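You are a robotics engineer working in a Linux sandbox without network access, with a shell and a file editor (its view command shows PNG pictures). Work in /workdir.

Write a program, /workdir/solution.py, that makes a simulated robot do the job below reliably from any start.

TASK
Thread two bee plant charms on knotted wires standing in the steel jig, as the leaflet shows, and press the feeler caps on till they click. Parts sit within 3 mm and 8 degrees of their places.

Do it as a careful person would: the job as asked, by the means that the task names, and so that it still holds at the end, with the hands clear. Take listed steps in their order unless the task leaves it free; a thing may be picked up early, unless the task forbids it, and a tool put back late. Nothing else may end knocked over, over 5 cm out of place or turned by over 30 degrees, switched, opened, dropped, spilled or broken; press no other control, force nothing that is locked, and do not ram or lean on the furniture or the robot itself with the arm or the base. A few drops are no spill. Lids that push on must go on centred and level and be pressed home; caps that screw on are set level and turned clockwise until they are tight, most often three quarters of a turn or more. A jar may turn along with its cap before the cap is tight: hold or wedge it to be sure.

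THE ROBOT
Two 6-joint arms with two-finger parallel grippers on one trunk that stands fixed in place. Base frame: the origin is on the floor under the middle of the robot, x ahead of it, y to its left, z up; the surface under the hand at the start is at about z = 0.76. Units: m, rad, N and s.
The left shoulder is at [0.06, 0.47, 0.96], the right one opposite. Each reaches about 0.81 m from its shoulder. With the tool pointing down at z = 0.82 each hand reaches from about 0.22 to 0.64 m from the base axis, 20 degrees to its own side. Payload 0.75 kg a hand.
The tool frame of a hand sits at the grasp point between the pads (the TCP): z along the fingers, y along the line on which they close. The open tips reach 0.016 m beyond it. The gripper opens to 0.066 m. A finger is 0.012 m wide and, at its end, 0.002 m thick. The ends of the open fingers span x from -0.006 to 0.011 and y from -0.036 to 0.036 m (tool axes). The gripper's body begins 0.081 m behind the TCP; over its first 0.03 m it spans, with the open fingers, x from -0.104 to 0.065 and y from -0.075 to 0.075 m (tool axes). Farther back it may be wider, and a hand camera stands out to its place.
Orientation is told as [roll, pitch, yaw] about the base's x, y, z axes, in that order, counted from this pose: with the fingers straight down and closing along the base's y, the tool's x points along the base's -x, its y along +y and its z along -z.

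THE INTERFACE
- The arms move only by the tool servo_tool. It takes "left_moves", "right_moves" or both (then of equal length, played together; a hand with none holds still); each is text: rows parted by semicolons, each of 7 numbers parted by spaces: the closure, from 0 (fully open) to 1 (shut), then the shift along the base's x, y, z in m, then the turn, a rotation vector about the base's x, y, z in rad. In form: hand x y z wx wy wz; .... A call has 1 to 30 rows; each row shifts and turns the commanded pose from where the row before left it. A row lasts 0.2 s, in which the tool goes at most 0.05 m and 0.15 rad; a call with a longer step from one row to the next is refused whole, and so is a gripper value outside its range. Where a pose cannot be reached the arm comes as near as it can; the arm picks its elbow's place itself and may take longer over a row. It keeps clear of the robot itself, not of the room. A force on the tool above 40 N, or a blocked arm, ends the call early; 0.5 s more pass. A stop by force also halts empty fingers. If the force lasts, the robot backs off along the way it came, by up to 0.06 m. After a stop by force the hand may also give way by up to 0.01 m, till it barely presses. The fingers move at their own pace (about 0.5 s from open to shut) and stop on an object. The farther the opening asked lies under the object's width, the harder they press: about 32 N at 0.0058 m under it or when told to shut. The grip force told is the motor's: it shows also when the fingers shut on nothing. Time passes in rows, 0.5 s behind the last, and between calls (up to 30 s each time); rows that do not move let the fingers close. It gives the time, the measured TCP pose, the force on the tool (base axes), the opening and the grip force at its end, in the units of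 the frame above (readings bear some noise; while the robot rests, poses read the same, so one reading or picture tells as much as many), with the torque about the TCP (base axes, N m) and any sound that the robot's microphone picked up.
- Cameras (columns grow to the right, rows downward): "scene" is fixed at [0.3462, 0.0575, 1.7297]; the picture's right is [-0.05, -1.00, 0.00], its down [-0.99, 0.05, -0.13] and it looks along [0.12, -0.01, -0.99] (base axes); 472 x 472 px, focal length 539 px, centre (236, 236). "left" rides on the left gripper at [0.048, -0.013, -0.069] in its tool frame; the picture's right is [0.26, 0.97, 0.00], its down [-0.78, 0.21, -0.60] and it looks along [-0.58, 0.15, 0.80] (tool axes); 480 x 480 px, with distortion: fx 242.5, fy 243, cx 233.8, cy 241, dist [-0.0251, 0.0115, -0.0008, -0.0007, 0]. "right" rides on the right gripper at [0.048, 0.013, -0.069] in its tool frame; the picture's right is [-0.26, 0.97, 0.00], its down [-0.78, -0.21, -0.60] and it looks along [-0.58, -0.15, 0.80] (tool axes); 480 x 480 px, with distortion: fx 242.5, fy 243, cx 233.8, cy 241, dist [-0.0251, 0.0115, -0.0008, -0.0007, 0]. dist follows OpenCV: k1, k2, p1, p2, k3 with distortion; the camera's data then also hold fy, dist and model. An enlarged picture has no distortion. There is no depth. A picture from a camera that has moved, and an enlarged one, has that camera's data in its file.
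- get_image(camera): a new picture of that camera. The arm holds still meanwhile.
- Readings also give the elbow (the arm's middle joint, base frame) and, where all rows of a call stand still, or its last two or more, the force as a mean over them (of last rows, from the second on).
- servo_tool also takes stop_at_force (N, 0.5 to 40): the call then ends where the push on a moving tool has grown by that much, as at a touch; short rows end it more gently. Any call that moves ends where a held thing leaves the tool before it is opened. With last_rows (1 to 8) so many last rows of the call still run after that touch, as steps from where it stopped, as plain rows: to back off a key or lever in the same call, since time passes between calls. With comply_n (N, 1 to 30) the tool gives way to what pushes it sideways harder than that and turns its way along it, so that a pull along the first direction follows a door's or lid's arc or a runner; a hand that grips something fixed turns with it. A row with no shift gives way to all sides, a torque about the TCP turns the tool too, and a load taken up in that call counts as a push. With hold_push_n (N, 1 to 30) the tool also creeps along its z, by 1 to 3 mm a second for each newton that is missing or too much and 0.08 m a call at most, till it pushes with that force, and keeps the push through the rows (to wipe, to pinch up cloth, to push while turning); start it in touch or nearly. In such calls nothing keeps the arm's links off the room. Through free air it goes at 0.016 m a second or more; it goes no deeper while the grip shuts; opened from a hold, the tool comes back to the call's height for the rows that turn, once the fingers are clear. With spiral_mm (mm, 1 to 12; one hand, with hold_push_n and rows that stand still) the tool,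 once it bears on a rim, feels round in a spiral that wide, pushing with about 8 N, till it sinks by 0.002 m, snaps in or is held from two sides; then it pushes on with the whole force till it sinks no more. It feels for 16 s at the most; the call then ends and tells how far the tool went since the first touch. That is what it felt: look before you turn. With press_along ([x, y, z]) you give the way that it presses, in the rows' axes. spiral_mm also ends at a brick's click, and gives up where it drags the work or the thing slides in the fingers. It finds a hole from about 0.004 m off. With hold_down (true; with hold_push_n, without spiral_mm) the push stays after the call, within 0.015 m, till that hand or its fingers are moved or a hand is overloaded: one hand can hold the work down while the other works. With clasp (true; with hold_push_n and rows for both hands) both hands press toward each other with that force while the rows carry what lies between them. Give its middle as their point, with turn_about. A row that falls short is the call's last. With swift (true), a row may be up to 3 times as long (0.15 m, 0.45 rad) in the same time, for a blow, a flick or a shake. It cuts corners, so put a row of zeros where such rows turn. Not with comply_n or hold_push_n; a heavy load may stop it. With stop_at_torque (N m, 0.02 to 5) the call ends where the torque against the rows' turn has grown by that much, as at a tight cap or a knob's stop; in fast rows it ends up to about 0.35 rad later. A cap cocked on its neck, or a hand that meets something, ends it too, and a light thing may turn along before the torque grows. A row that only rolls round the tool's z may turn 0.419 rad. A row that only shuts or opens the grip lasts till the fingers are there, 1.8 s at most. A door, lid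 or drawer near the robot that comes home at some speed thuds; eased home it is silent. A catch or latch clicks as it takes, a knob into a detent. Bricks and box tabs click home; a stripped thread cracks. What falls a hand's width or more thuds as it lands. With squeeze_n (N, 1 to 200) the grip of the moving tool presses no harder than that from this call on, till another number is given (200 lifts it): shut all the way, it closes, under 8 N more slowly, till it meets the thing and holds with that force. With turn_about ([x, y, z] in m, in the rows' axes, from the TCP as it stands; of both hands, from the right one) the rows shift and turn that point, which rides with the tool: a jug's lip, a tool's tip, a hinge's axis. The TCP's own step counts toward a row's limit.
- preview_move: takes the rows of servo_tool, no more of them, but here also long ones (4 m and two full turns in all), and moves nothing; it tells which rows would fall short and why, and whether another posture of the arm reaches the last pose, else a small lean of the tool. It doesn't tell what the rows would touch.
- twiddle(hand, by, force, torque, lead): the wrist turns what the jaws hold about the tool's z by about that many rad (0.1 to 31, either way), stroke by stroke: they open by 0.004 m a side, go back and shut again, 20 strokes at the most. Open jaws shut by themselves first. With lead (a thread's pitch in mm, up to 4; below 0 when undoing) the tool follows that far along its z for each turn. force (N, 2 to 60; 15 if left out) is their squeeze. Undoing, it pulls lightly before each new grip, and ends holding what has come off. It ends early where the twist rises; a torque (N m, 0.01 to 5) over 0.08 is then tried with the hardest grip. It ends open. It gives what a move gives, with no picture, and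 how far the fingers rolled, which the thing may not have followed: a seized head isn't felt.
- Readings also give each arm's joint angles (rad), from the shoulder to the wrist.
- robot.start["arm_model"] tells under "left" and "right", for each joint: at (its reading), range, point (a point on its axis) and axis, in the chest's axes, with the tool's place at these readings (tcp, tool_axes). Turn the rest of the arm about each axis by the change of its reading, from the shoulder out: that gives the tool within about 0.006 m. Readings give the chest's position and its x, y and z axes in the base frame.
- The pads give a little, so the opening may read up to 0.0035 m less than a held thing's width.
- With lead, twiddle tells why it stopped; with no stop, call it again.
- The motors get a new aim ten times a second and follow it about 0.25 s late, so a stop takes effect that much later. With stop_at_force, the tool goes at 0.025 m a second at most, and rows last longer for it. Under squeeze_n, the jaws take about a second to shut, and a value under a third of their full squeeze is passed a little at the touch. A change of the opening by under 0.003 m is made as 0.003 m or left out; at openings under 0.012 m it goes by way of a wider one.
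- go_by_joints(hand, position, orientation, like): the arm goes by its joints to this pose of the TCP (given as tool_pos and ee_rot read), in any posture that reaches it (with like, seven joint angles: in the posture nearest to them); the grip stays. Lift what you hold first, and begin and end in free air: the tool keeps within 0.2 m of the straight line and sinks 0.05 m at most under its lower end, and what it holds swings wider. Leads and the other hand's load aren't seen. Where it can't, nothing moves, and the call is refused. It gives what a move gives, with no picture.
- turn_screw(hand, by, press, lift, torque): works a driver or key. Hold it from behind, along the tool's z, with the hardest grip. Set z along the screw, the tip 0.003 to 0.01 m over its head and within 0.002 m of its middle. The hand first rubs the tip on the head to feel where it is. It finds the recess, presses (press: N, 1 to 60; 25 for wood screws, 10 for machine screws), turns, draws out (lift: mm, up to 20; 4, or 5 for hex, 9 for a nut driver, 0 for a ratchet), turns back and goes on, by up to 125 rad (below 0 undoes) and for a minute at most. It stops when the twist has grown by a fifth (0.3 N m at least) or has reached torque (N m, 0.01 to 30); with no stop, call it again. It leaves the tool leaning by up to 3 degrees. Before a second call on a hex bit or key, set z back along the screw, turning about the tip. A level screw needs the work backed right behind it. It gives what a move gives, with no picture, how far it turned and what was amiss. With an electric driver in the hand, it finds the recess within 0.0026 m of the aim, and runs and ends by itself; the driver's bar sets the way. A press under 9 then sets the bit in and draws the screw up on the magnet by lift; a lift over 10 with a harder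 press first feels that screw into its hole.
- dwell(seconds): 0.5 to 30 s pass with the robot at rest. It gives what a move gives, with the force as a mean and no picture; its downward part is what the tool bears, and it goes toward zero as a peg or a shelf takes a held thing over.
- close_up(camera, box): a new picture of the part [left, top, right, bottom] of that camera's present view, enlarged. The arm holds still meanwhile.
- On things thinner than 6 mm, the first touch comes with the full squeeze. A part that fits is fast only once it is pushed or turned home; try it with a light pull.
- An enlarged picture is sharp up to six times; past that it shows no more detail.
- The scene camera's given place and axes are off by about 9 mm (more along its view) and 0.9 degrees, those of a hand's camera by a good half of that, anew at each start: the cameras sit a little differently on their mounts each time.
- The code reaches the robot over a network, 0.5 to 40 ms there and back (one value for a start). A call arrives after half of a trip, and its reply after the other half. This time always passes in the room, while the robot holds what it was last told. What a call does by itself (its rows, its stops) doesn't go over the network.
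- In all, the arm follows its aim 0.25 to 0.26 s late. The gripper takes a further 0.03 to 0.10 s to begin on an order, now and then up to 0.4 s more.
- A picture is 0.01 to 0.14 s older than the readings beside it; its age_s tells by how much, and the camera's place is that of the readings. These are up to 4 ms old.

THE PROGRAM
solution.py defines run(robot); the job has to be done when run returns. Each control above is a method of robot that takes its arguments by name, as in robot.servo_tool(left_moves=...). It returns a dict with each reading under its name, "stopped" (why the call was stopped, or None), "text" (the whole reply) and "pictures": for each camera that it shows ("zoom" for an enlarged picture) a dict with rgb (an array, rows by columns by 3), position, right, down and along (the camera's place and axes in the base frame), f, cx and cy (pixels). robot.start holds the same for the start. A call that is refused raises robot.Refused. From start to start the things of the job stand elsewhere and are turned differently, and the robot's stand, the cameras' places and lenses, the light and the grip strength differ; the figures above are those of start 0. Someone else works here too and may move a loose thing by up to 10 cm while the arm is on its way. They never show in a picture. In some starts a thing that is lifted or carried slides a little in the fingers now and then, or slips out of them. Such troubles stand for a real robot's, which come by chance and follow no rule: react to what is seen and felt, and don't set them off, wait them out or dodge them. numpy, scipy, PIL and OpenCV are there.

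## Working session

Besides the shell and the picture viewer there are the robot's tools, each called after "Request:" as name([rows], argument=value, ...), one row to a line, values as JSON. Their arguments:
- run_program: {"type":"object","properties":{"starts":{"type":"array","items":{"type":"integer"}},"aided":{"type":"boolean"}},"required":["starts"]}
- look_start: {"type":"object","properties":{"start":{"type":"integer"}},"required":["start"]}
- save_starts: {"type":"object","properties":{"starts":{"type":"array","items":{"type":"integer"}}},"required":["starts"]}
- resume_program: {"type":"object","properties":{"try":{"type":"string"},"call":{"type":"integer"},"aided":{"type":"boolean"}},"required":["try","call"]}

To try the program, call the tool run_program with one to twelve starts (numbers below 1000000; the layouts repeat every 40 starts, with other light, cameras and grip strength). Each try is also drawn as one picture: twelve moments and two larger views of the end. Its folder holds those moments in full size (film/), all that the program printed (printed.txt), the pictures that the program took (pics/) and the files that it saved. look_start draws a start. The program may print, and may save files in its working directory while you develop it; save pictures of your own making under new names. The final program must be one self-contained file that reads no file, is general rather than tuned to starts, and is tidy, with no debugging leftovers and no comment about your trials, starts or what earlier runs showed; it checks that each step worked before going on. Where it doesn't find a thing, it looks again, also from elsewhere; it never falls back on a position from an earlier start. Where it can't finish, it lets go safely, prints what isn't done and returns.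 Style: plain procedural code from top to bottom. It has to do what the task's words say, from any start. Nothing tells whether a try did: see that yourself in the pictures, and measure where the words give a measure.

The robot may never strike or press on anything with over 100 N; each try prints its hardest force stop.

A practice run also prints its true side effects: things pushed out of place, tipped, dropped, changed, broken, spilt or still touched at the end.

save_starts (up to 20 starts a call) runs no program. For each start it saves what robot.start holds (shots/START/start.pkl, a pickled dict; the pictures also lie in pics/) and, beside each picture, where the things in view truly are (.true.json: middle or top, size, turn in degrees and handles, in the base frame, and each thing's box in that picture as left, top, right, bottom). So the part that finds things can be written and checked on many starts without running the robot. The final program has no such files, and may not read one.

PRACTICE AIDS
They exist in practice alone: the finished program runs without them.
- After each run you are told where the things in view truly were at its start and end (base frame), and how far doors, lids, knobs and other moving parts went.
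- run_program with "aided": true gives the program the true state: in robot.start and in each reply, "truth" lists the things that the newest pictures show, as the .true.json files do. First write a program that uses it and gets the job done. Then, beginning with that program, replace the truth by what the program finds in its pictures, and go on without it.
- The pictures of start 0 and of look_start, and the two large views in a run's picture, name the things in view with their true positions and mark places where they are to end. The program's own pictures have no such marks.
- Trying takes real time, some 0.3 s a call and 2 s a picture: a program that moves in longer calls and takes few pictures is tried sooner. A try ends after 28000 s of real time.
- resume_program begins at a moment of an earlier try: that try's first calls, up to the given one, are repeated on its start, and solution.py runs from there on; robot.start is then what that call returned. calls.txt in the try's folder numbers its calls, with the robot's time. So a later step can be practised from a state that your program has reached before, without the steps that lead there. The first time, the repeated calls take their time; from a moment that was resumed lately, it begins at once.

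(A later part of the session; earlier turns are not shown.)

```bash
cd /workdir; cat src/35_survey.py src/40_grips.py src/dev_hooks.py dev/x9.py
```

```text
# ---------------------------------------------------------------- finding and inspecting parts

TABLE = np.array([[-160.0, -380.0], [195.0, 380.0]])  # the part of the table that is searched
ORDER = ("wire", "tail", "body", "collar", "wings", "head", "cap")
ROUND = ORDER[:4]  # parts that may sit at any turn about the wire
SURVEY_POSES = ((-130, 90, 250, -10, 0, 0), (-110, 220, 200, -60, -10, -30), (10, 90, 230, -35, 35, -130), (20, 120, 230, -50, 35, 130))


def parts(kind, threaded=False):
    return [thing for thing in STATE["things"] if thing["kind"] == kind and ("hole" in thing) == threaded]


def missing():
    return [kind for kind in ORDER if len(parts(kind)) + len(parts(kind, True)) < 2]


def middle_of(thing):
    return carry(thing["pose"], dict(wire=np.mean(KNOT), wings=3, cap=5).get(thing["kind"], 0) * UP)


def span_of(thing):
    return dict(wire=75, wings=72, cap=40).get(thing["kind"], 34) + 2 * thing["doubt"]


def nearer_hand(place):
    return "left" if carry(inverse(ARM["left"]["base"]), place)[1] > 0 else "right"


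def look_from_elsewhere(hand, thing, views, elevations=(20, 75), facing=np.zeros(3)):
    """One more close picture of a thing, from a side that the given views don't cover; none if there is no such place."""
    at = middle_of(thing)
    covered = np.array([unit(view["pose"][:3, 3] - at) for view in views]).reshape(-1, 3)
    marks = at + ring_places(4, 4) + np.outer([0, 3, -3, 3, -3, 3, -3], UP)
    placed = place_camera(hand, marks, span_of(thing) * 0.6, (110, 200), elevations,
                          lambda sides: 4 * np.exp(5 * (np.abs(sides @ covered.T) - 1)).sum(1) - sides @ facing, [thing])
    return [look(hand, at, span_of(thing))] if placed else []


def tidy_pose(kind, pose):
    """Of the poses that look the same, the one with the part's y level and its z up, or else toward the nearer shoulder."""
    hand = nearer_hand(pose[:3, 3])
    inward = unit(carry(ARM[hand]["base"], SHOULDER * [1, SIDE[hand], 1]) - pose[:3, 3]) * [1, 1, 0]
    if kind in ("body", "collar") and pose[:3, 2] @ (UP + 0.5 * inward) < 0:
        pose = pose @ spin(0, np.pi)
    return pose @ spin(2, np.arctan2(pose[2, 1], pose[2, 0])) if kind in ROUND and abs(pose[2, 2]) < 0.9 else pose


def inspect(thing, kinds=()):
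    """Finds the kind and the exact pose of a thing that lies within its doubt of where it is thought to be."""
    hand, views = nearer_hand(thing["pose"][:3, 3]), []
    park(OTHER[hand])
    for _ in range(2):
        for _ in range(2):
            views += look_from_elsewhere(hand, thing, views, (5, 35) if thing["kind"] == "wire" else (20, 75))
        views, reach = views[-2:], (thing["doubt"] + 2, thing["doubt"] + 2, 5)
        if len(views) < 2:
            return False
        if thing["kind"] == "wire":
            fit = dict(fit_wire(thing, views, [0.4, 0.4], 4), kind="wire")
        else:
            fit = best_fit(dict(identify(kind, thing["pose"][:3, 3], views, [0.5, 0.5], reach, [thing]), kind=kind) for kind in kinds or [thing["kind"]])
        mark(views, fit["kind"], fit); log("inspect", fit["kind"], show(fit["pose"]), round(fit["score"], 2), fit["scores"], round(fit["evidence"]), fit["pieces"].round())  #DEV
        if (believed(fit) and fit["scores"].min() > 0.5) or fit["evidence"] < 20:
            break
        thing["pose"] = fit["pose"]
    if not believed(fit):
        return False
    thing.update(kind=fit["kind"], pose=fit["pose"], doubt=0)
    for extra in range(4 if thing["kind"] == "head" else 0):
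        if fit["pieces"][-2:].sum() > 35:
            break
        views += look_from_elsewhere(hand, thing, views, (15, 75), -2 * thing["pose"][:3, 0] * (extra % 2 == 0))
        fit = identify("head", thing["pose"][:3, 3], views, [0.5] * len(views), (2, 2, 2), [thing])
        mark(views, "head", fit); log("  eyes", show(fit["pose"]), round(fit["score"], 2), fit["pieces"].round())  #DEV
        thing["pose"] = fit["pose"]
    thing.update(pose=tidy_pose(thing["kind"], thing["pose"]), views=views[-2:])
    return True


def odd_pixels(view):
    """How far each pixel differs in brightness and warmth from the bare surface around it, and which surface it shows."""
    eye, size = view["pose"][:3, 3], len(view["rgb"])
    ways = rays(view, np.stack(np.meshgrid(*[np.arange(0.5, size, 2)] * 2), -1))
    solids = screens(view) + [planes_of([*peg, 0] + turned([(0, 5.5), (17, 5.5), (22, 1.5)], 6)) for peg in PEGS]
    tones = np.log(cv2.GaussianBlur(view["rgb"], (0, 0), 0.5) + 10) @ np.float32([[0.33, 0.5], [0.33, 0.5], [0.33, -1]])
    odd, surfaces = np.zeros_like(tones), np.zeros((size, size))
    for number, height in enumerate((0, MAT_TOP, JIG_TOP), 1):
        points = eye + ways * (height - eye[2]) / np.minimum(ways[..., 2:], -0.05)
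        bare = [(points[..., :2] > TABLE[0]) & (points[..., :2] < TABLE[1]), np.abs(points[..., :2]) < MAT,
                np.abs(carry(inverse(STATE["jig"]), points)[..., :2]) < JIG - 2][number - 1].all(-1)
        if bare.any():
            shaded = gaps(points[bare], np.zeros(1), bench()[number:]) < 5
            bare[bare] = ~shaded & ~hidden(eye, points[bare] + 0.2 * UP, solids).any(1)
        bare = cv2.erode(cv2.resize(np.float32(bare), (size, size), interpolation=cv2.INTER_NEAREST), np.ones((3, 3)))
        weight = bare
        for blur, slack in ((30, 0.3), (16, 0.15), (9, 0.1)):
            usual = cv2.GaussianBlur(tones * weight[..., None], (0, 0), blur) / (cv2.GaussianBlur(weight, (0, 0), blur)[..., None] + 1e-9)
            weight = bare / (1 + (length(tones - usual) / slack) ** 2) ** 2
        odd, surfaces = odd + (tones - usual) * bare[..., None], np.where(bare, number, surfaces)
    return odd, surfaces


def survey_map(views):
    """A grid of places just over the bench, and at each how much the views show there: anything, warm colour, black."""
    grid = np.stack(np.meshgrid(*[np.arange(low, high, 2.0) for low, high in TABLE.T], [6.0], indexing="ij"), -1)[:, :, 0]
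    on_jig = (np.abs(carry(inverse(STATE["jig"]), grid)[..., :2]) < JIG).all(-1)
    grid[..., 2] += np.where(on_jig, JIG_TOP, (np.abs(grid[..., :2]) < BOARD).all(-1) * MAT_TOP)
    votes = np.zeros((*on_jig.shape, 4))
    for view in views:
        odd, surfaces = odd_pixels(view)
        unlike_shade = np.where(surfaces == 2, odd.max(-1), length(odd))
        signs = np.dstack([np.clip(unlike_shade / 0.15 - 1, 0, 1), odd[..., 1] > 0.6, (odd[..., 0] < -0.7) & (odd[..., 1] < 0.6), surfaces > 0])
        pixels, depth = project(view, grid), carry(inverse(view["pose"]), grid)[..., 2]
        weight = in_picture(view, pixels) * (depth > 50) * np.minimum(250 / length(grid - view["pose"][:3, 3]), 1) ** 2
        for high in (False, True):
            shown = cv2.GaussianBlur(np.float32(signs * ((surfaces == 3) == high)[..., None]), (0, 0), 1.2)
            votes += sample(shown, pixels) * (weight * (on_jig == high))[..., None]
    votes = cv2.GaussianBlur(votes, (0, 0), 1.5)
    return grid, votes[..., :3] / (votes[..., 3:] + 0.03 * len(views))


def survey_views():
    """Whole pictures of the bench from both hands, each time from somewhat different places."""
    views = []
    for hand in HANDS:
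        park(OTHER[hand])
        set_fingers(hand, 66)
        for row in SURVEY_POSES:
            x, y, z, heading, lean, roll = row + RNG.normal(0, [12, 12, 5, 8, 3, 8])
            if travel(hand, joints_for(hand, pointing((x, y * SIDE[hand], z), heading * SIDE[hand], lean, roll * SIDE[hand]))):
                views.append(look(hand))
    return views


def survey(views):
    """Looks closely at the likeliest places in some whole pictures until no part is missing."""
    grid, votes = survey_map(views)
    strength = votes.sum(-1) * np.where((grid[..., 0] < 135) & (np.abs(grid[..., 1]) < 290), 1, 0.3)
    peaks = np.argwhere((strength == cv2.dilate(strength, np.ones((9, 9)))) & (strength > 0.22))
    keep_map(grid, votes)  #DEV
    for row, column in sorted(peaks, key=lambda peak: -strength[tuple(peak)])[:22]:
        place, (_, warm, black) = grid[row, column], votes[row, column]
        if not missing() or any(length(load_balls(thing["kind"], thing["pose"])[:, :3] - place).min() < 9 for thing in STATE["things"]):
            continue
        log("candidate", place, votes[row, column])  #DEV
        groups = [("body", "cap", "collar", "tail")] if warm > 0.15 else [("head", "tail"), ("wings",)][::1 if black > 0.25 else -1]
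        for kinds in groups:
            kinds = [kind for kind in kinds if kind in missing() or kind in ("body", "cap", "head")]
            thing = dict(kind=(kinds or ["wings"])[-1], pose=shift(place), doubt=6)
            for _ in range(3 if "wings" in kinds else 0):
                weight = (length(grid - thing["pose"][:3, 3]) < 28) * np.clip(votes[..., 0] - 0.1 - votes[..., 1], 1e-6, 0.3)
                thing.update(pose=shift(np.tensordot(weight, grid) / weight.sum()), doubt=16)
            if set(kinds) & set(missing()) and inspect(thing, kinds):
                STATE["things"] = [other for other in STATE["things"] if length(other["pose"][:3, 3] - thing["pose"][:3, 3]) > 5] + [thing]
                break


def find_parts(kind):
    """Makes sure that the loose parts of a kind are known exactly, and searches the bench for any that are gone."""
    for _ in range(4):
        for thing in parts(kind):
            if (thing["doubt"] or len(parts(kind)) + len(parts(kind, True)) > 2) and not inspect(thing):
                forget(thing)
        if kind not in missing():
            break
        survey(survey_views())
    return parts(kind)


# ---------------------------------------------------------------- choosing grips

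# Height of each part's origin in the finished charm, and how far above that it is let go.
SEATS = dict(wire=135.3, tail=73.4, body=89.4, collar=104.3, wings=112.3, head=122.3, cap=133.6)
DROPS = dict(wire=0, tail=12, body=12, collar=12, wings=2.5, head=4, cap=0)
# How each part rests on a flat surface: its tilt and its turn about its own axis in degrees, and the height of its origin.
RESTS = dict(tail=((0, 0, 5), (90, 0, 6)), body=((0, 0, 11), (90, 0, 7)), collar=((0, 0, 3.9),),
             head=((0, 0, 6), *((90, turn, 6.8) for turn in range(0, 360, 12))), cap=((0, 0, 5.3), (105, 0, 6.3), (-105, 0, 6.3)),
             wings=((0, 0, 5.8), (116, 0, 5.9), (-116, 0, 5.9), *((tilt, turn, 4.7) for tilt in (90, -90) for turn in (8, -8))))
# Places of a part between the pads, from their middle, each with its cost.
PADS = (((0, 0, -0.8), 0), ((0, 0, 0.5), 0.3), ((2, 0, 0.3), 0.5), ((-2, 0, 0.3), 0.5), ((0, 0, 1.5), 1.2))
TURNS = np.radians(np.arange(0, 360, 12))
RELAY = 3.0  # the cost of laying a part down and taking it anew


def pinches(kind):
    """The ways to pinch a part: the fingers' line as a frame's y, the two points of touch, a cost, whether the hole stays free."""
    if kind == "wings":
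        ways = [(spin(2, np.pi / 2 + slant), [[-4.5, 0, 0], [4.5, 0, 0]] @ spin(2, -slant)[:3, :3], 2 * abs(slant), True) for slant in (0, 0.3, -0.3)]
        ways += [(spin(0, slant), [[0, 27.55, 4.55], [0, -27.55, 4.55]], 1 + 8 * abs(slant), True) for slant in (0, 0.07, -0.07)]
        for y, top, bottom, cost in ((0, 4.05, -4.05, 0.3), (18.3, 11.8, -5.8, 0.8), (-18.3, 11.8, -5.8, 0.8)):
            ways += [(spin(1, slant) @ spin(0, np.pi / 2), [[0, y, top], [0, y, bottom]], cost + 3 * abs(slant), y != 0 and abs(slant) < 0.3)
                     for slant in (0, 0.2, -0.2, 0.4, -0.4)]
        return ways + [(line @ spin(2, np.pi), ends[::-1], *rest) for line, ends, *rest in ways]
    profile = np.array(PROFILES.get(kind, [(z, 2.7) for z in KNOT]))
    rim, ways = np.array([(0, side * radius, z) for z, radius in profile for side in (1, -1)]), []
    for slant in dict(wire=[0], body=[0, 18, -18, 90, -90], cap=[0, 30, -30, 55, -55], head=[0, 30, -30, 60, -60, 90, -90]).get(kind, [0, 90, -90]):
        line = spin(0, np.radians(slant))
        ends = [rim[reach > reach.max() - 0.15].mean(0) for reach in (rim @ line[:3, 1], -rim @ line[:3, 1])]
        ways += [(turn @ line, carry(turn, ends), 0.6 * (slant != 0), slant == 0) for turn in spin(2, TURNS[:1 if abs(slant) == 90 else None])]
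    return ways


def frills(kind, pose):
    """A part's feelers or wings as obstacles."""
    balls = load_balls(kind, pose)
    thin = (balls[:, 3] < 2) & (kind in ("wings", "cap"))
    return boxes(balls[thin, :3], 0, balls[thin, 3] - 1)


def make_grips(kind):
    """All the ways to hold a part: its pose in the tool frame, its width, a cost, and whether the hole stays free."""
    rows, pitches = [], spin(1, np.radians(np.arange(0, 360, 7.5)))
    for line, ends, cost, free in pinches(kind):
        grips = pitches @ inverse(frame(line[:3, :3], np.mean(ends, 0)))
        touch = np.abs(carry(grips, ends[0]))
        grips = shift(PAD - touch[:, 2:] * UP) @ grips
        fingers = np.array(finger_balls(2 * touch[0, 1] + 2))
        room = gaps(carry(inverse(grips), fingers[:, :3]), fingers[:, 3], frills(kind, np.eye(4))).min(1)
        rows += [(grip, round(2 * touch[0, 1]), cost, free) for grip in grips[(room > 0) & (touch[:, 0] < 3.2)]]
    return {name: np.array(column) for name, column in zip(("grip", "width", "cost", "free"), zip(*rows))}


GRIPS = {kind: make_grips(kind) for kind in ORDER}


def present_grip(thing):
    return dict(grip=thing["grip"][None], width=np.array([thing["width"]]), cost=np.zeros(1), free=np.array([thing["free"]]))


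def seat(kind, hole, turn=0.0):
    return STATE["jig"] @ shift([0, HOLES[hole], SEATS[kind]]) @ spin(2, turn)


def surroundings(things):
    return np.vstack([bench()] + [thing_boxes(thing) for thing in things])


def strain(joints):
    """A cost for postures near the ends of the joints' ranges; infinite where there is no posture."""
    room = np.minimum(joints - JOINT_LOW, JOINT_HIGH - joints)
    return np.nan_to_num((4 * np.maximum(0.25 - room, 0) + 15 * np.maximum(0.1 - room, 0)).sum(-1), nan=np.inf)


def reach_cost(hand, tools, openings, things, lifts=(0, 12, 35), need=(0.4, 3.0)):
    """The cost of coming straight down to each tool pose. Less room than need[0] is barred, more than need[1] is free."""
    joints = np.array([joints_for(hand, shift(lift * UP) @ tools) for lift in lifts])
    cost = np.where(np.ptp(joints, axis=0).max(-1) < 0.6, strain(joints).max(0), np.inf)
    room = np.where(np.isfinite(cost), need[1], -1)
    for opening in np.unique(openings):
        for postures in joints:
            tried = (room >= need[0]) & (openings == opening)
            if tried.any():
                room[tried] = np.minimum(room[tried], clearance(hand, postures[tried], opening, things, far=need[1]))
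    return cost + np.where(room < need[0], np.inf, 2 * (1 - room / need[1]) ** 2)


def pick_cost(hand, thing, others):
    """For each grip, the cost of taking a part from among others, the exact grip, and how wide the fingers open for it."""
    kind, grips = thing["kind"], GRIPS[thing["kind"]]
    bead = load_balls(kind, thing["pose"])[SHAPES[kind]["balls"][:, 3] > 2]
    things = np.vstack([surroundings(others), frills(kind, thing["pose"]), boxes(bead[:, :3], 0, bead[:, 3] - 0.8)])
    costs, exact, openings = np.full(len(grips["cost"]), np.inf), grips["grip"].copy(), grips["width"].copy()
    tools = thing["pose"] @ inverse(grips["grip"])
    likely = np.flatnonzero((tools[:, 2, 2] < 0.1) & (np.abs(tools[:, 2, 1]) < 0.5) & ~np.isnan(joints_for(hand, tools)[:, 0]))
    for spare, extra in ((9, 0), (6, 0.3), (3.5, 1.0), (2, 2.0)):
        for pad, more in PADS:
            tried = likely[costs[likely] > extra + more]
            moved = shift(pad) @ grips["grip"][tried]
            cost = extra + more + reach_cost(hand, thing["pose"] @ inverse(moved), grips["width"][tried] + spare, things,
                                             (0, 20, 45) if kind == "wire" else (0, 5, 12, 22, 35))
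            better = cost < costs[tried]
            tried = tried[better]
            costs[tried], exact[tried], openings[tried] = cost[better], moved[better], grips["width"][tried] + spare
    tilted = 3 * np.maximum(np.abs(tools[:, 2, 1]) - 0.1, 0)
    return costs + grips["cost"] + tilted, exact, openings


def thread_cost(hand, thing, hole, grips):
    """For each grip, the cost of threading a part at a hole of the jig, and the part's turn about the wire for it."""
    kind = thing["kind"]
    things = surroundings([other for other in STATE["things"] if other is not thing and (other["kind"], other.get("hole")) != ("wire", hole)])
    turns = TURNS if kind in ROUND else np.array([0] if kind == "head" else [0, np.pi])
    attitudes = np.round(grips["grip"][:, :3, 2] if kind in ROUND else grips["grip"][:, :3, :3].reshape(-1, 9), 3)
    _, firsts, which = np.unique(np.c_[attitudes + 0.0, grips["width"]], axis=0, return_index=True, return_inverse=True)
    tools = seat(kind, hole, turns)[:, None] @ inverse(grips["grip"][firsts])
    low, high = DROPS[kind] - 1, 45 if kind == "wire" else SEATS["wire"] + 20 - PROFILES[kind][0][0] - SEATS[kind]
    openings = np.tile(grips["width"][firsts] + 4, len(turns))
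    costs = reach_cost(hand, tools.reshape(-1, 4, 4), openings, things, np.linspace(low, high, 4), (0.5, 6)).reshape(len(turns), -1)
    sight = unit(carry(tools, PAD) - carry(tools, ARM[hand]["mount"][:3, 3]))
    costs += (np.maximum(-np.degrees(np.arcsin(sight[..., 2])) - 25, 0) / 40) ** 2 + 4 * np.maximum(tools[..., 2, 2] + 0.3, 0)
    best = tools[costs.argmin(0), np.arange(len(firsts))][which.ravel()] @ grips["grip"]
    best = inverse(STATE["jig"]) @ best
    return np.where(grips["free"], costs.min(0)[which.ravel()], np.inf), np.arctan2(best[:, 1, 0], best[:, 0, 0])


def free_spots(thing):
    """Places with room to lay a part down: beside each arm, and between the arms."""
    middle = ARM["left"]["base"][1, 3]
    grid = np.stack(np.meshgrid(np.arange(-128, 60, 6.0), np.arange(-310, 311, 6.0), [0.0]), -1).reshape(-1, 3)
    grid[:, 2] = (np.abs(grid[:, :2]) < BOARD).all(1) * MAT_TOP
    edge = np.abs((np.abs(grid[:, :2]) - BOARD).max(1))
    room = gaps(grid + 5 * UP, np.full(1, 20.0), np.delete(surroundings([other for other in STATE["things"] if other is not thing]), [0, 1], 0)) + 20
    need = dict(wings=31, cap=22).get(thing["kind"], 18)
    penalty = np.where(np.minimum(room, edge) < need, np.inf, 4 * (50 - room) + 4 * np.maximum(35 - edge, 0))
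    anchors = [(-70, 255), (-70, -255), (-122, middle + 130), (-122, middle - 130), (-122, middle), (-47, middle)]
    return grid[np.unique([(penalty + length(grid[:, :2] - anchor)).argmin() for anchor in anchors])]


def resting_poses(kind):
    """The poses in which a part can be laid down at the origin."""
    return np.array([shift(height * UP) @ spin(2, yaw) @ spin(1, np.radians(tilt)) @ spin(2, np.radians(turn))
                     for tilt, turn, height in RESTS[kind] for yaw in TURNS[:1 if kind in ROUND and tilt == 0 else None]])


def lay_costs(hand, thing, spots, poses, grips):
    """Pairs of a resting pose and a grip with the pads about upright, and the cost of each pair at each spot."""
    backs = inverse(grips["grip"])
    pairs = np.nonzero((np.abs(poses[:, 2, :3] @ backs[:, :3, 1].T) < (0.1 if len(backs) > 1 else 0.35)) & (poses[:, 2, :3] @ backs[:, :3, 2].T < -0.4))
    tools, widths = poses[pairs[0]] @ backs[pairs[1]], grips["width"][pairs[1]]
    _, firsts, which = np.unique(np.c_[tools[:, :3].reshape(-1, 12).round(2) + 0.0, widths], axis=0, return_index=True, return_inverse=True)
    things = surroundings([other for other in STATE["things"] if other is not thing])
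    costs = [reach_cost(hand, shift(spot + UP) @ tools[firsts], widths[firsts] + 8, things)[which.ravel()] for spot in spots]
    lying = 1.0 * (poses[pairs[0], 2, 2] < 0.5) * (thing["kind"] != "wings")
    return *pairs, np.reshape(costs, (len(spots), -1)) + lying


def plan_relays(thing, hole):
    """The least cost of getting a part threaded from each resting pose at each free spot, and from each grip of each hand."""
    kind, grips = thing["kind"], GRIPS[thing["kind"]]
    from_grip = {hand: thread_cost(hand, thing, hole, grips)[0] for hand in HANDS}
    plan = dict(from_grip=from_grip, direct={hand: from_grip[hand].copy() for hand in HANDS})
    if kind == "wire":
        return plan
    spots, poses = free_spots(thing), resting_poses(kind)
    tables, from_rest = {hand: lay_costs(hand, thing, spots, poses, grips) for hand in HANDS}, np.full((len(spots), len(poses)), np.inf)
    for _ in range(3):
        for hand, (pose, grip, costs) in tables.items():
            for spot in range(len(spots)):
                np.minimum.at(from_rest[spot], pose, costs[spot] + grips["cost"][grip] + from_grip[hand][grip])
        for hand, (pose, grip, costs) in tables.items():
            np.minimum.at(from_grip[hand], grip, (costs + from_rest[:, pose]).min(0) + RELAY)
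    return dict(plan, spots=spots, poses=poses, from_rest=from_rest)


def best_pick(picks, onward):
    """The cheapest of all hands' grips, given the cost of going on from each: cost, hand, grip's number."""
    return min(((picks[hand][0] + onward[hand]).min(), hand, (picks[hand][0] + onward[hand]).argmin()) for hand in HANDS)


import pickle, time
np.set_printoptions(precision=2, suppress=True, linewidth=200, legacy="1.25")
TRACE, VIEWS, LOGF = [], [], []
def log(*a):
    LOGF.append("%6.1f v%d " % (STATE["reply"]["clock"] if "reply" in STATE else 0, len(VIEWS)) + " ".join(str(x) for x in a))
    open("log.txt", "w").write("\n".join(LOGF) + "\n")
def keep(view, **more):
    v = dict(view, rgb=cv2.imencode(".png", np.uint8(view["rgb"]))[1], clock=STATE["reply"]["clock"], **more)
    v["cal"] = {h: {k: ARM[h][k] for k in ("base", "offsets", "mount")} for h in HANDS}
    view["n"] = v["n"] = len(VIEWS)
    VIEWS.append(v)
def dump(**more):
    pickle.dump(dict(views=VIEWS, trace=TRACE, arm=ARM, state={k: v for k, v in STATE.items() if k not in ("robot", "reply")}, **more), open("dump.pkl", "wb"))

def note(hand, reply):
    import re
    if reply["stopped"]: log("STOPPED", hand, reply["stopped"])
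    new = set(reply) - STATE.setdefault("keys", set(reply)); STATE["keys"] |= new
    if new: log("KEYS", {k: reply[k] for k in new})
    m = re.findall(r"[^.\n]*(?:click|thud|sound|hear|short)[^.\n]*", reply["text"])
    if m: log("TEXT", m)
def show(pose):
    return "%s yaw %.1f tilt %.1f" % (pose[:3, 3], np.degrees(np.arctan2(pose[1, 0], pose[0, 0])), np.degrees(np.arccos(np.clip(pose[2, 2], -1, 1))))
def mark(views, kind, fit):
    for v, o in zip(views, fit["offsets"]):
        if "n" in v: VIEWS[v["n"]].setdefault("marks", []).append((kind, fit["pose"], o + (v["centre"] - VIEWS[v["n"]]["centre"]) / scale_at(v, fit["pose"][:3, 3]), fit["score"]))
def realign(view, pose):
    VIEWS[view["n"]]["pose"] = pose
def keep_map(grid, votes):
    STATE["maps"] = STATE.get("maps", 0) + 1
    cv2.imwrite("map%d.png" % STATE["maps"], np.uint8(np.clip(votes[..., [2, 0, 1]] * 300, 0, 255)))
def run(robot):
    try:
        wake(robot)
        for h in HANDS: park(h)
        views = []
        for h in HANDS:
            views += calibrate_arm(h)
            park(h)
        for side in (1, -1):
            STATE["things"] += [dict(kind="wire", pose=shift([54, 95 * side, 133.3]), doubt=2), dict(kind="tail", pose=shift([-50, 105 * side, 20.3]), doubt=2), dict(kind="collar", pose=shift([-50, 155 * side, 19.5]), doubt=2)]
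        t = time.process_time()
        survey(views)
        log("missing", missing(), time.process_time() - t)
        if missing():
            survey(survey_views())
            log("missing", missing(), time.process_time() - t)
        for h in HANDS: park(h)
    finally:
        for t in STATE["things"]: t.pop("views", None)
        dump()
```

```bash
cd /workdir; cat /tmp/50_handle_old.py; ls dev; ls runs | tail -30
```

```text
# ---------------------------------------------------------------- looking at parts, taking and threading them

SURE = 0.55  # the edge score from which a fit is believed


def middle_of(thing):
    return carry(thing["pose"], dict(wire=np.mean(KNOT), wings=3, cap=5).get(thing["kind"], 0) * UP)


def span_of(thing):
    return dict(wire=75, wings=72, cap=40).get(thing["kind"], 34) + 2 * thing.get("doubt", 0)


def look_from_elsewhere(hand, thing, views, elevations=(25, 75), facing=np.zeros(3)):
    """One more close picture of a thing, from a side that the given views don't cover; None if there is no such place."""
    at = middle_of(thing)
    joints, cameras = viewpoints(hand, at, (115, 190), elevations, span_of(thing) * 0.6, [thing])
    sides = unit(cameras - at)
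    cost = 0.35 * effort(hand, joints) + length(cameras - at) / 80 - sides @ facing
    for view in views:
        cost += 4 * np.exp(5 * (np.abs(sides @ unit(view["pose"][:3, 3] - at)) - 1))
    for choice in np.argsort(cost)[:40:10]:
        if travel(hand, joints[choice]):
            return look(hand, at, span_of(thing))
    return None


def nearer_hand(place):
    return "left" if carry(inverse(ARM["left"]["base"]), place)[1] > 0 else "right"


def inspect(thing):
    """Finds the exact pose of a thing that lies about where it is thought to be."""
    hand, views = nearer_hand(thing["pose"][:3, 3]), []
    park(OTHER[hand])
    for count in range(3 if thing["kind"] == "head" else 2):
        view = look_from_elsewhere(hand, thing, views, (20, 75) if thing["kind"] != "wire" else (5, 35))
        views += [view] if view else []
    if thing["kind"] == "wire":
        fit = fit_wire(thing, views, [0.4] * len(views), 0.025, 2)
    else:
        fit = identify(thing["kind"], thing["pose"][:3, 3], views, [0.5] * len(views), (thing["doubt"] + 2, thing["doubt"] + 2, 4), [thing])
    mark(views, thing["kind"], fit); log("inspect", thing["kind"], show(fit["pose"]), round(fit["score"], 2))  #DEV
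    thing.update(pose=fit["pose"], doubt=0, views=views)
    return fit["score"] > SURE


def fit_wire(wire, views, slacks, lean, spread, without=()):
    """The pose of a standing wire, which may have leant over by some angle since it was last seen."""
    foot, fits = wire["pose"] @ shift([0, 0, 12 - WIRE]), []
    for angle, size in [(0, 0)] + [(angle, size) for size in (lean / 2, lean) for angle in np.arange(8) * np.pi / 4 + size]:
        guess = foot @ spin(2, angle) @ spin(1, size) @ spin(2, -angle) @ shift([0, 0, WIRE - 12])
        fits.append(refine("wire", guess, views, slacks, (0.008, 0.008, 0.001, spread, spread, 0.7), [wire, *without], (0.8, 0.6, 0.4, 0.3)))
    return max(fits, key=lambda fit: fit["evidence"])


def refit(thing, views, slacks, reach=2.0, turn=0.1):
    """The pose of a thing that may have shifted by up to reach since it was last seen."""
    kind, pose = thing["kind"], thing["pose"]
    if kind == "wire":
        shifts = [pose] + [shift(place) @ pose for place in turned([(0, reach / 2), (0, reach)], 6)]
        fit = max((refine(kind, guess, views, slacks, (turn / 4, turn / 4, 0.001, reach, reach, reach), [thing]) for guess in shifts), key=lambda fit: fit["evidence"])
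    else:
        guesses = [pose] + search(kind, [pose], views, (reach,) * 3, [thing], ((1, turn),))
        fit = max((refine(kind, guess, views, slacks, (turn,) * 3 + (reach / 2,) * 3, [thing]) for guess in guesses), key=lambda fit: fit["evidence"])
    mark(views, kind, fit); log("  refit", kind, show(fit["pose"]), twist_between(pose, fit["pose"]) * [57, 57, 57, 1, 1, 1], round(fit["score"], 2), round(fit["evidence"]))  #DEV
    return fit


def rise(hand, height, careful=0.0):
    """Lifts the tool straight up, the first part of the way in small steps."""
    start = tool_pose(hand)
    if careful:
        glide(hand, PAD, carry(start, PAD) + careful * UP, 4, 2)
    return straight(hand, shift(height * UP) @ start)


def take(hand, thing, grip, opening, squeeze):
    """Picks a thing up with a grip. False if it isn't there or isn't held."""
    kind, arm = thing["kind"], ARM[hand]
    set_fingers(hand, opening)
    away = UP if kind != "wire" else unit((thing["pose"] @ inverse(grip))[:3, 2] * [-1, -1, -0.5])
    if not travel(hand, joints_for(hand, shift(32 * away) @ thing["pose"] @ inverse(grip))):
        return False
    views = thing["views"][-2:]
    for height in (20, 0):
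        view = look(hand, middle_of(thing), span_of(thing))
        fit = refit(thing, views + [view], [0.7] * len(views) + [0.02], 2.5 if height else 1.2, 0.04)
        thing["pose"] = fit["pose"]
        if height:
            straight(hand, shift(height * away) @ thing["pose"] @ inverse(grip))
            glide(hand, PAD, carry(thing["pose"] @ inverse(grip), PAD) + 9 * away, 4, 2, -away)
    point = carry(inverse(thing["pose"] @ inverse(grip)), middle_of(thing) if kind == "wire" else thing["pose"][:3, 3])
    miss = glide(hand, point, carry(thing["pose"] @ inverse(grip), point), 3.0, 0.8, -away)
    log("  at grip", kind, carry(inverse(tool_pose(hand)), carry(thing["pose"] @ inverse(grip), point)) - point)  #DEV
    set_fingers(hand, 0, squeeze)
    thing["grip"], arm["held"] = inverse(tool_pose(hand)) @ thing["pose"], thing
    log("  shut", arm["opening"], STATE["reply"][hand + "_finger_force"])  #DEV
    rise(hand, 45 if kind == "wire" else 32, 28 if kind == "wire" else 8)
    thing["pose"] = tool_pose(hand) @ thing["grip"]
    fit = refit(thing, [look(hand, middle_of(thing), span_of(thing))], [0.02], 1.5, 0.1)
    thing["pose"], thing["grip"] = fit["pose"], inverse(tool_pose(hand)) @ fit["pose"]
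    return fit["score"] > SURE


def watch(hand, at, thing):
    """Brings a hand's camera to a place from which it sees what the other hand holds and the point below it."""
    holder = OTHER[hand]
    joints, cameras = viewpoints(hand, at - 6 * UP, (120, 210), (0, 35), 30, STATE["things"], 9000)
    sides = unit(cameras - at)
    own = unit(camera_pose(holder)[:3, 3] - at)
    cost = 0.2 * effort(hand, joints) + length(cameras - at) / 100 + 1.5 * sides[:, 2] + 2 * (unit(sides[:, :2]) @ unit(own[:2])) ** 2
    solids = screens(dict(camera=hand, arms={holder: (ARM[holder]["joints"], ARM[holder]["opening"])}), [thing])
    marks = np.vstack([carry(thing["pose"], SHAPES[thing["kind"]]["pieces"][0][0][::7]) if thing["kind"] != "wire" else at, at + np.outer([-3, 0, 3], UP)])
    for choice in np.argsort(cost)[:150]:
        blocked = hidden(cameras[choice], marks, solids).any(1)
        cost[choice] += 4 * blocked[:-3].mean() + 3 * blocked[-3:].mean() - 100
    return any(travel(hand, joints[choice]) for choice in np.argsort(cost)[:20:5])


def corrected(views, fit):
    """The views, each shifted by the offset that a fit found for it."""
    return [dict(view, centre=view["centre"] + offset * scale_at(view, fit["pose"][:3, 3])) for view, offset in zip(views, fit["offsets"])]


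def measure(hand, thing, wire, reach):
    """Looks with both hands and updates the grip of the held part and the pose of the wire below it."""
    thing["pose"] = tool_pose(hand) @ thing["grip"]
    at = (middle_of(thing) + wire["pose"][:3, 3]) / 2 - 4 * UP
    views = [look(camera, at, span_of(thing) + 14) for camera in (hand, OTHER[hand])]
    for view in views:
        view["centre"] = view["centre"] + thing.get("offsets", {}).get(view["camera"], 0) * scale_at(view, at)
    fit = refit(thing, views, [0.02, reach / 2], reach, 0.08)
    thing["offsets"] = {view["camera"]: offset + thing.get("offsets", {}).get(view["camera"], 0) for view, offset in zip(views, fit["offsets"])}
    thing["pose"], thing["grip"] = fit["pose"], inverse(tool_pose(hand)) @ fit["pose"]
    views = corrected(views, fit)
    found = fit_wire(wire, views, [0.02, 0.02], reach / 100, 1)
    mark(views, "wire", found); log("  wire", show(found["pose"]), round(found["score"], 2), round(found["evidence"]), "offset", thing["offsets"][OTHER[hand]])  #DEV
    wire["pose"] = found["pose"]


def upright(place, turn):
    return shift(place) @ spin(2, turn)


def press(hand, tip):
    """Presses straight down, ever harder, until there is a click."""
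    arm = ARM[hand]
    start, force = carry(tool_pose(hand), tip), 0
    for _ in range(14):
        place, per_joint = tip_slopes(hand, tip)
        back = arm["base"][:3, :3].T @ (start - place) * [0.6, 0.6, 0]
        aim = arm["aim"] + per_joint @ (-3.0 * UP) / STIFFNESS + np.linalg.solve(jacobian(hand, arm["aim"]), np.r_[0, 0, 0, back])
        done = send_aims(hand, np.linspace(arm["aim"], aim, 3)[1:])
        log("   press", carry(tool_pose(hand), tip) - start, STATE["reply"][hand + "_force"], STATE["reply"][hand + "_torque"], show(tool_pose(hand) @ arm["held"]["grip"]))  #DEV
        look(OTHER[hand], start, 50)  #DEV
        if not done or "click" in STATE["reply"]["text"] or STATE["reply"][hand + "_force"][2] > 30:
            break
    log(STATE["reply"]["text"][-600:])  #DEV
    relax(hand)


def enter(hand, thing, wire, turn):
    """Brings the held part's hole down over the wire's top, anew each time that it comes to bear on it."""
    mouth = PROFILES[thing["kind"]][0][0] * UP
    for _ in range(8):
        straight(hand, upright(wire["pose"][:3, 3] + 14 * UP - mouth, turn) @ inverse(thing["grip"]))
        glide(hand, carry(thing["grip"], mouth), wire["pose"][:3, 3] + 6 * UP, 3, 1.5, -UP)
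        measure(hand, thing, wire, 1.2)
        glide(hand, carry(thing["grip"], mouth), wire["pose"][:3, 3] - 5 * UP, 2.5, 1.5, -UP)
        measure(hand, thing, wire, 2.0)
        place = carry(inverse(wire["pose"]), carry(thing["pose"], mouth))
        log("  in", place, STATE["reply"][hand + "_force"])  #DEV
        if place[2] < -1.5 and length(place[:2]) < 2.2:
            return True
        glide(hand, carry(thing["grip"], mouth), wire["pose"][:3, 3] + 6 * UP, 4, 2, UP)
    return False


def thread(hand, thing, wire, hole, turn, stop=None):
    kind, arm = thing["kind"], ARM[hand]
    mouth = PROFILES[kind][0][0] * UP
    thing["offsets"] = {}
    if not travel(hand, joints_for(hand, upright(wire["pose"][:3, 3] + 22 * UP - mouth, turn) @ inverse(thing["grip"]))):
        return False
    thing["pose"] = tool_pose(hand) @ thing["grip"]
    release = SEATS[kind] + (12 if kind in ROUND else 1.5)
    arm["sweep"] = [joints_for(hand, upright([*HOLES[hole], z], turn) @ inverse(thing["grip"])) for z in np.linspace(release, 175, 4)]
    arm["sweep"] = [q for q in arm["sweep"] if not np.isnan(q[0])]
    log("  watching", watch(OTHER[hand], wire["pose"][:3, 3] + 7 * UP, thing))
    arm["sweep"] = []
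    measure(hand, thing, wire, 3.0)
    log("  entered", enter(hand, thing, wire, turn))
    if kind == "cap":
        press(hand, thing["grip"][:3, 3])
        measure(hand, thing, wire, 2.0)
    else:
        goal = carry(wire["pose"], (release - WIRE_TOP) * UP) + (wire["pose"][:3, 2] - UP) * (release - JIG_TOP) * -0.5
        log("  lowered", glide(hand, thing["grip"][:3, 3], goal, 5, 1.5, -UP))
    log("  seated", show(tool_pose(hand) @ thing["grip"]), STATE["reply"][hand + "_force"])  #DEV
    thing["pose"] = tool_pose(hand) @ thing["grip"]
    look(OTHER[hand], middle_of(thing), 80)
    let_go(hand, thing, WIRE_TOP + 25 - thing["pose"][2, 3])
    thing["pose"] = upright([*HOLES[hole], SEATS[kind]], turn)
    fit = refit(thing, [look(OTHER[hand], middle_of(thing), 80), look(hand, middle_of(thing), 80)], [0.7, 0.7], 2.5, 0.15)
    log("  left", show(fit["pose"]), round(fit["score"], 2))
    return True


def let_go(hand, thing, height, spare=6):
    if pushed(hand, 4):
        relax(hand)
    set_fingers(hand, ARM[hand]["opening"] + spare)
    ARM[hand]["held"] = None
    rise(hand, height, 8)


def stand_wire(hand, wire, hole, turn):
    end = np.array([0, 0, -WIRE])
    mouth = np.r_[HOLES[hole], JIG_TOP]
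    if not travel(hand, joints_for(hand, upright(mouth + 22 * UP - end, turn) @ inverse(wire["grip"]))):
        return False
    wire["pose"] = tool_pose(hand) @ wire["grip"]
    ARM[hand]["sweep"] = [joints_for(hand, shift(-z * UP) @ tool_pose(hand)) for z in (22, 46)]
    watch(OTHER[hand], mouth + 12 * UP, wire)
    ARM[hand]["sweep"] = []
    views = [look(camera, mouth + 35 * UP, 85) for camera in (hand, OTHER[hand])]
    fit = refit(wire, views, [0.02, 1.0], 2.0, 0.15)
    wire["grip"] = inverse(tool_pose(hand)) @ fit["pose"]
    straight(hand, upright(mouth + 12 * UP - end, turn) @ inverse(wire["grip"]))
    tip = carry(wire["grip"], end)
    glide(hand, tip, mouth + 4 * UP, 3, 1.5, -UP)
    for camera in (hand, OTHER[hand]): look(camera, mouth + 5 * UP, 30)
    glide(hand, tip, mouth - 22 * UP, 3, 1.5, -UP)
    look(OTHER[hand], mouth + 30 * UP, 85)
    wire["pose"] = tool_pose(hand) @ wire["grip"]
    set_fingers(hand, ARM[hand]["opening"] + 10)
    ARM[hand]["held"] = None
    straight(hand, shift(32 * unit(tool_pose(hand)[:3, 2] * [-1, -1, -0.5])) @ tool_pose(hand))
    wire["pose"] = upright([*HOLES[hole], WIRE_TOP], turn)
    views = [look(OTHER[hand], mouth + 50 * UP, 110), look(hand, mouth + 50 * UP, 100)]
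    fit = fit_wire(wire, views, [0.7, 0.7], 0.03, 2)
    mark(views, "wire", fit); log("  stands", show(fit["pose"]), round(fit["score"], 2))  #DEV
    wire["pose"] = fit["pose"]
    return True
a10.py
a11.py
a12.py
a13.py
a14.py
a3.py
a4.py
a5.py
a6.py
a7.py
a8.py
a9.py
b1.py
b10.py
b11.py
b2.py
b3.py
b4.py
b5.py
b6.py
b7.py
b8.py
b9.py
base0.py
c1.py
c10.py
c11.py
c2.py
c3.py
c4.py
c5.py
c6.py
c7.py
c8.py
c9.py
d1.py
d10.py
d2.py
d3.py
d4.py
d5.py
d6.py
d7.py
d8.py
d9.py
dv.py
dv2.py
e1.py
e2.py
e3.py
e4.py
e5.py
e6.py
e7.py
e8.py
e9.py
fits_body.pkl
fits_cap.pkl
fits_collar.pkl
fits_head.pkl
fits_tail.pkl
fits_wings.pkl
kin0.py
kin1.py
leaf_l.png
leaf_r.png
lib.py
lib0.py
m.png
m1.png
m2.png
m_body.png
m_collar.png
m_head.png
m_tail.png
mont.py
o1
o2
ov.py
ov0.png
ov1.png
p1.py
p2.py
plot.py
pnp.pkl
q1.py
q2.py
q3.py
s1.py
s2.py
s3.py
sim.py
v0.py
world.py
x1.py
x2.py
x3.py
x4.py
x5.py
x6.py
x7.py
x8.py
x9.py
xh.py
017_start4
017_start7
018_start2
019_start2
020_start1
020_start2
020_start4
020_start6
021_start6
022_start6
023_start1
023_start2
024_start1
024_start10
024_start17
024_start3
024_start4
024_start9
025_start1
025_start10
025_start11
025_start12
025_start14
025_start15
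025_start18
025_start19
025_start2
025_start5
025_start6
025_start9
```

```bash
cd /workdir; sed -n 268,290p src/20_camera.py; cat src/25_shapes.py; sed -n 1,22p src/30_fit.py
```

```text
        joints, cameras = joints[usable], cameras[usable]
    return joints, cameras


def place_camera(hand, marks, size, distances, elevations, dislike, without):
    """Brings a hand's camera to where it sees some world points. dislike() is a cost for the side that it looks from."""
    at, other = marks.mean(0), OTHER[hand]
    if ARM[hand]["opening"] < 60:
        set_fingers(hand, 66)
    joints, cameras = viewpoints(hand, at, size, distances, elevations)
    cost = 0.25 * effort(hand, joints) + length(cameras - at) / 100 + dislike(unit(cameras - at))
    solids = screens(dict(camera=hand, arms={other: (ARM[other]["joints"], ARM[other]["opening"])}), without)
    choices = np.argsort(cost)[:500]
    cost = cost[choices] + [6 * hidden(cameras[choice], marks, solids).any(1).mean() for choice in choices]
    return any(travel(hand, joints[choice]) for choice in choices[np.argsort(cost)[:24:6]])


# ---------------------------------------------------------------- the parts' shapes

# Each part has its own frame: origin in the middle of its bead, z along the hole. The finished
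# charm has every part's axes parallel to the world's. Profiles list (z, radius) from the bottom up.
PROFILES = {
    "tail": ((-5, 2.3), (-4.15, 3.3), (-2.45, 4.7), (-0.75, 5.5), (0.9, 5.95), (3.35, 6.0), (5, 4.45)),
    "body": ((-11, 2.85), (-10, 4.15), (-8, 5.35), (-4.95, 6.5), (-3.15, 6.9), (0, 7.07), (2.1, 6.95), (4.45, 6.65),
             (8, 5.35), (10, 4.15), (11, 2.85)),
    "collar": ((-3.9, 3.6), (-3.3, 5.4), (-2, 6.35), (0, 6.75), (2, 6.35), (3.3, 5.4), (3.9, 3.6)),
    "wings": ((-4.05, 3.9), (-3.55, 4.5), (3.55, 4.5), (4.05, 3.9)),
    "head": ((-6.03, 2.6), (-5.7, 3.8), (-5, 4.9), (-3.5, 6.08), (-1.8, 6.63), (0, 6.76), (1.8, 6.63), (3.5, 6.08),
             (5, 4.9), (5.7, 3.8), (6.03, 2.6)),
    "cap": ((-5.25, 3.96), (-3.7, 5.47), (3.3, 5.47), (5.25, 3.45)),
}
BLADE = np.array([(4.65, -1.9), (4.65, 2.5), (12.3, 8.9), (18.3, 11.8), (24.95, 10.35), (27.55, 4.55), (24.75, -2.25),
                  (18.3, -5.8), (10.45, -5.4)])
FEELER = np.array([7.5, 16.3])
MOUTH = 1.87  # radius of a hole at the bead's face
HOLES, COUNTERSINK = (35.0, -35.0), 2.6  # the holes lie along the jig's y
WIRE, KNOT = 121.0, (-71.8, -66.9)  # the wire's frame lies at its top
# How an outline's inside differs from its outside in (brightness, warmth); zeros stand for any way.
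DARK, LIGHT, WARM, COLD, ANY = (-1.0, 0.3), (1.0, 0.0), (0.0, 0.8), (-0.7, -0.3), (0.0, 0.0)


def turned(profile, count=36):
    angles = np.linspace(0, 2 * np.pi, count, endpoint=False)
    return np.vstack([np.c_[radius * np.cos(angles), radius * np.sin(angles), np.full(count, z)] for z, radius in profile])


def ball(centre, radius, count=20):
    return centre + turned([(radius * np.sin(a), radius * np.cos(a)) for a in np.linspace(-1.4, 1.4, count // 2)], count)


def planes_of(points, margin=0.0):
    """The faces of a convex solid as rows (outward normal, offset), moved outward by a margin."""
    return np.unique(ConvexHull(points).equations.round(2), axis=0) - [0, 0, 0, margin]


def blade(side, inset, thickness):
    sides = unit(np.roll(BLADE, -1, 0) - BLADE)
    corners = BLADE + inset * (sides - np.roll(sides, 1, 0)) / np.abs(np.linalg.det(np.stack([sides, np.roll(sides, 1, 0)], 1)))[:, None]
    return np.array([(x, y * side, z) for y, z in corners for x in (-thickness / 2, thickness / 2)])


def make_shape(kind):
    """A part as convex pieces with their contrasts and weights, the solids that hide things, and balls that fill it."""
    if kind == "wire":
        knot = [(z, 2.7) for z in KNOT]
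        return dict(pieces=[(turned([(0, 0.7), (-WIRE, 0.7)], 12), ANY, 1), (turned(knot), ANY, 1)], solids=[planes_of(turned(knot, 12))],
                    balls=np.array([(0, 0, z, 1.5) for z in np.linspace(-WIRE + 1.5, 0, 21)] + [(0, 0, np.mean(KNOT), 3.5)]))
    if kind == "jig":
        top = np.array([(x * JIG[0], y * JIG[1], JIG_TOP) for x in (-1, 1) for y in (-1, 1)])
        pieces = [(top, ANY, 1)] + [(turned([(JIG_TOP, COUNTERSINK)]) + [0, y, 0], ANY, 2) for y in HOLES]
        return dict(pieces=pieces, solids=[], balls=np.c_[top * 0.6 + 0.4 * JIG_TOP * UP, np.full(4, 25)])
    profile = np.array(PROFILES[kind])
    (bottom, _), (top, _), radius = profile[0], profile[-1], profile[:, 1].max()
    pieces = [(turned(profile), dict(tail=DARK, head=DARK, wings=ANY).get(kind, WARM), 1)]
    pieces += [(turned([(z, MOUTH)], 24), ANY, 2) for z in (bottom, top)[:1 if kind == "cap" else 2]]
    solids = [planes_of(turned(profile, 12), -0.05)]
    balls = [(0, 0, z, min(radius, top)) for z in np.unique([min(bottom + radius, 0), 0, max(top - radius, 0)])]
    if radius > top + 1:
        balls += [(*place, top) for place in turned([(0, radius - top)], 6)]
    if kind in ("tail", "wings", "cap"):
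        pieces += [(turned([crease]), ANY, 0.6) for crease in dict(tail=profile[-2:], wings=profile[::3], cap=profile)[kind]]
    if kind == "body":
        bands = ((0, 4, WARM), (3, 5, COLD), (4, 7, WARM), (6, 8, COLD), (7, 11, WARM))
        pieces[:1] = [(turned(profile[first:last]), contrast, 1) for first, last, contrast in bands]
    for side in (1, -1):
        if kind == "head":
            pieces.append((carry(spin(2, np.pi + side * 0.48) @ shift([6.85, 0, 0.9]) @ spin(1, np.pi / 2 - 0.1),
                                 turned([(0, 1.57), (0.4, 1.0)], 12)), LIGHT, 3))
        if kind == "cap":
            pieces.append((ball(np.r_[0, FEELER * [side, 1]], 1.5), DARK, 2))
            solids.append(planes_of(ball(np.r_[0, FEELER * [side, 1]], 1.4, 8)))
            balls += [(0, side * y, z, size) for y, z, size in ((1.6, 6.5, 1), (2.3, 9, 1), (3.3, 11.5, 1), (5, 14, 1), (*FEELER, 1.7))]
        if kind == "wings":
            pieces += [(blade(side, 0, 0.5), DARK, 0.6), (blade(side, 0.85, 0.02), LIGHT, 0.6)]
            balls += [(0, side * y, z, 1.5) for y, z in np.vstack([BLADE, (BLADE + np.roll(BLADE, 1, 0)) / 2, BLADE / 2 + [8, 1.5]]) * 0.94 + [1, 0.2]]
    return dict(pieces=pieces, solids=solids, balls=np.array(balls, float))


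SHAPES = {kind: make_shape(kind) for kind in (*PROFILES, "wire", "jig")}


def load_balls(kind, pose):
    balls = SHAPES[kind]["balls"]
    return np.c_[carry(pose, balls[:, :3]), balls[:, 3]]


def thing_boxes(thing):
    balls = load_balls(thing["kind"], thing["pose"])
    return boxes(balls[:, :3], 0, balls[:, 3] + thing.get("doubt", 0))


def finger_points(opening, side, depths):
    sections = [(depth, finger_section(depth, opening)) for depth in depths]
    return np.array([(x, side * y, TIP - depth) for depth, (low, high, inner, outer) in sections
                     for x in (low, high) for y in (inner, outer)])


def fingers_shape(opening):
    fingers = [finger_points(opening, side, (0, 34)) - PAD for side in (1, -1)]
    return dict(pieces=[(points, DARK, 1) for points in fingers], solids=[planes_of(points, -0.1) for points in fingers],
                balls=np.array([(0, side * opening / 2, -10, 12) for side in (1, -1)]))


def moved_planes(pose, planes):
    normals = planes[:, :3] @ pose[:3, :3].T
    return np.c_[normals, planes[:, 3] - normals @ pose[:3, 3]]


def screens(view, without=()):
    """The solids that may hide something in a view: bench, fingers and parts."""
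    found = [np.c_[np.vstack([np.eye(3), -np.eye(3)]), np.r_[-box[:3], box[:3]] - np.tile(box[3:6], 2)] for box in bench()[1:5]]
    found[1][2, 3] += 0.5  # so that the jig doesn't hide its own top
    for hand, (joints, opening) in view["arms"].items():
        own = hand == view["camera"]
        tool = view["pose"] @ inverse(ARM[hand]["mount"]) if own else tool_pose(hand, joints)
        found += [moved_planes(tool, planes_of(finger_points(opening, side, depths), 0.25 if own else 0.7))
                  for side in (1, -1) for depths in ((0, 34), (34, 55, 85))]
    for thing in STATE["things"]:
        if all(thing is not skip for skip in without):
            found += [moved_planes(thing["pose"], planes) for planes in SHAPES[thing["kind"]]["solids"]]
    return found


def hidden(eye, points, solids):
    """Which points lie behind or in a solid, seen from the eye; one column for each solid."""
    planes, firsts = np.float32(np.vstack(solids)), np.cumsum([0] + [len(planes) for planes in solids[:-1]])
    start, end = planes @ np.float32([*eye, 1]), np.float32(points) @ planes[:, :3].T + planes[:, 3]
    share = start / (start - end + 1e-9)
    enter = np.maximum.reduceat(np.where(start > 0, np.where(end < 0, share, 2), 0), firsts, 1)
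    return enter < np.minimum.reduceat(np.where((start <= 0) & (end > 0), share, 1), firsts, 1)


# ---------------------------------------------------------------- fitting shapes to pictures

CHANCE, SURE = 0.3, 0.55  # the edge scores that clutter reaches, and from which a fit is believed


def scale_at(view, point):
    """Pixels to the millimetre."""
    return view["f"] / max(carry(inverse(view["pose"]), point)[2], 10)


def tone_slopes(rgb, blur):
    """Slopes of brightness and warmth along the rows, then down the columns."""
    logs = np.log(cv2.GaussianBlur(rgb, (0, 0), blur) + 10)
    tones = logs @ np.float32([[0.33, 0.5], [0.33, 0.5], [0.33, -1]])
    return np.dstack([cv2.Sobel(tones, -1, 1, 0, scale=0.125), cv2.Sobel(tones, -1, 0, 1, scale=0.125)])


def edge_strength(slopes, normals, contrast):
    """How strong an edge with these outward normals and this contrast is."""
    across = slopes[..., :2] * normals[..., :1] + slopes[..., 2:] * normals[..., 1:]
    along = slopes[..., 2:] * normals[..., :1] - slopes[..., :2] * normals[..., 1:]
    signed = -(across * contrast).sum(-1) - 1.2 * np.abs((along * contrast).sum(-1))
```

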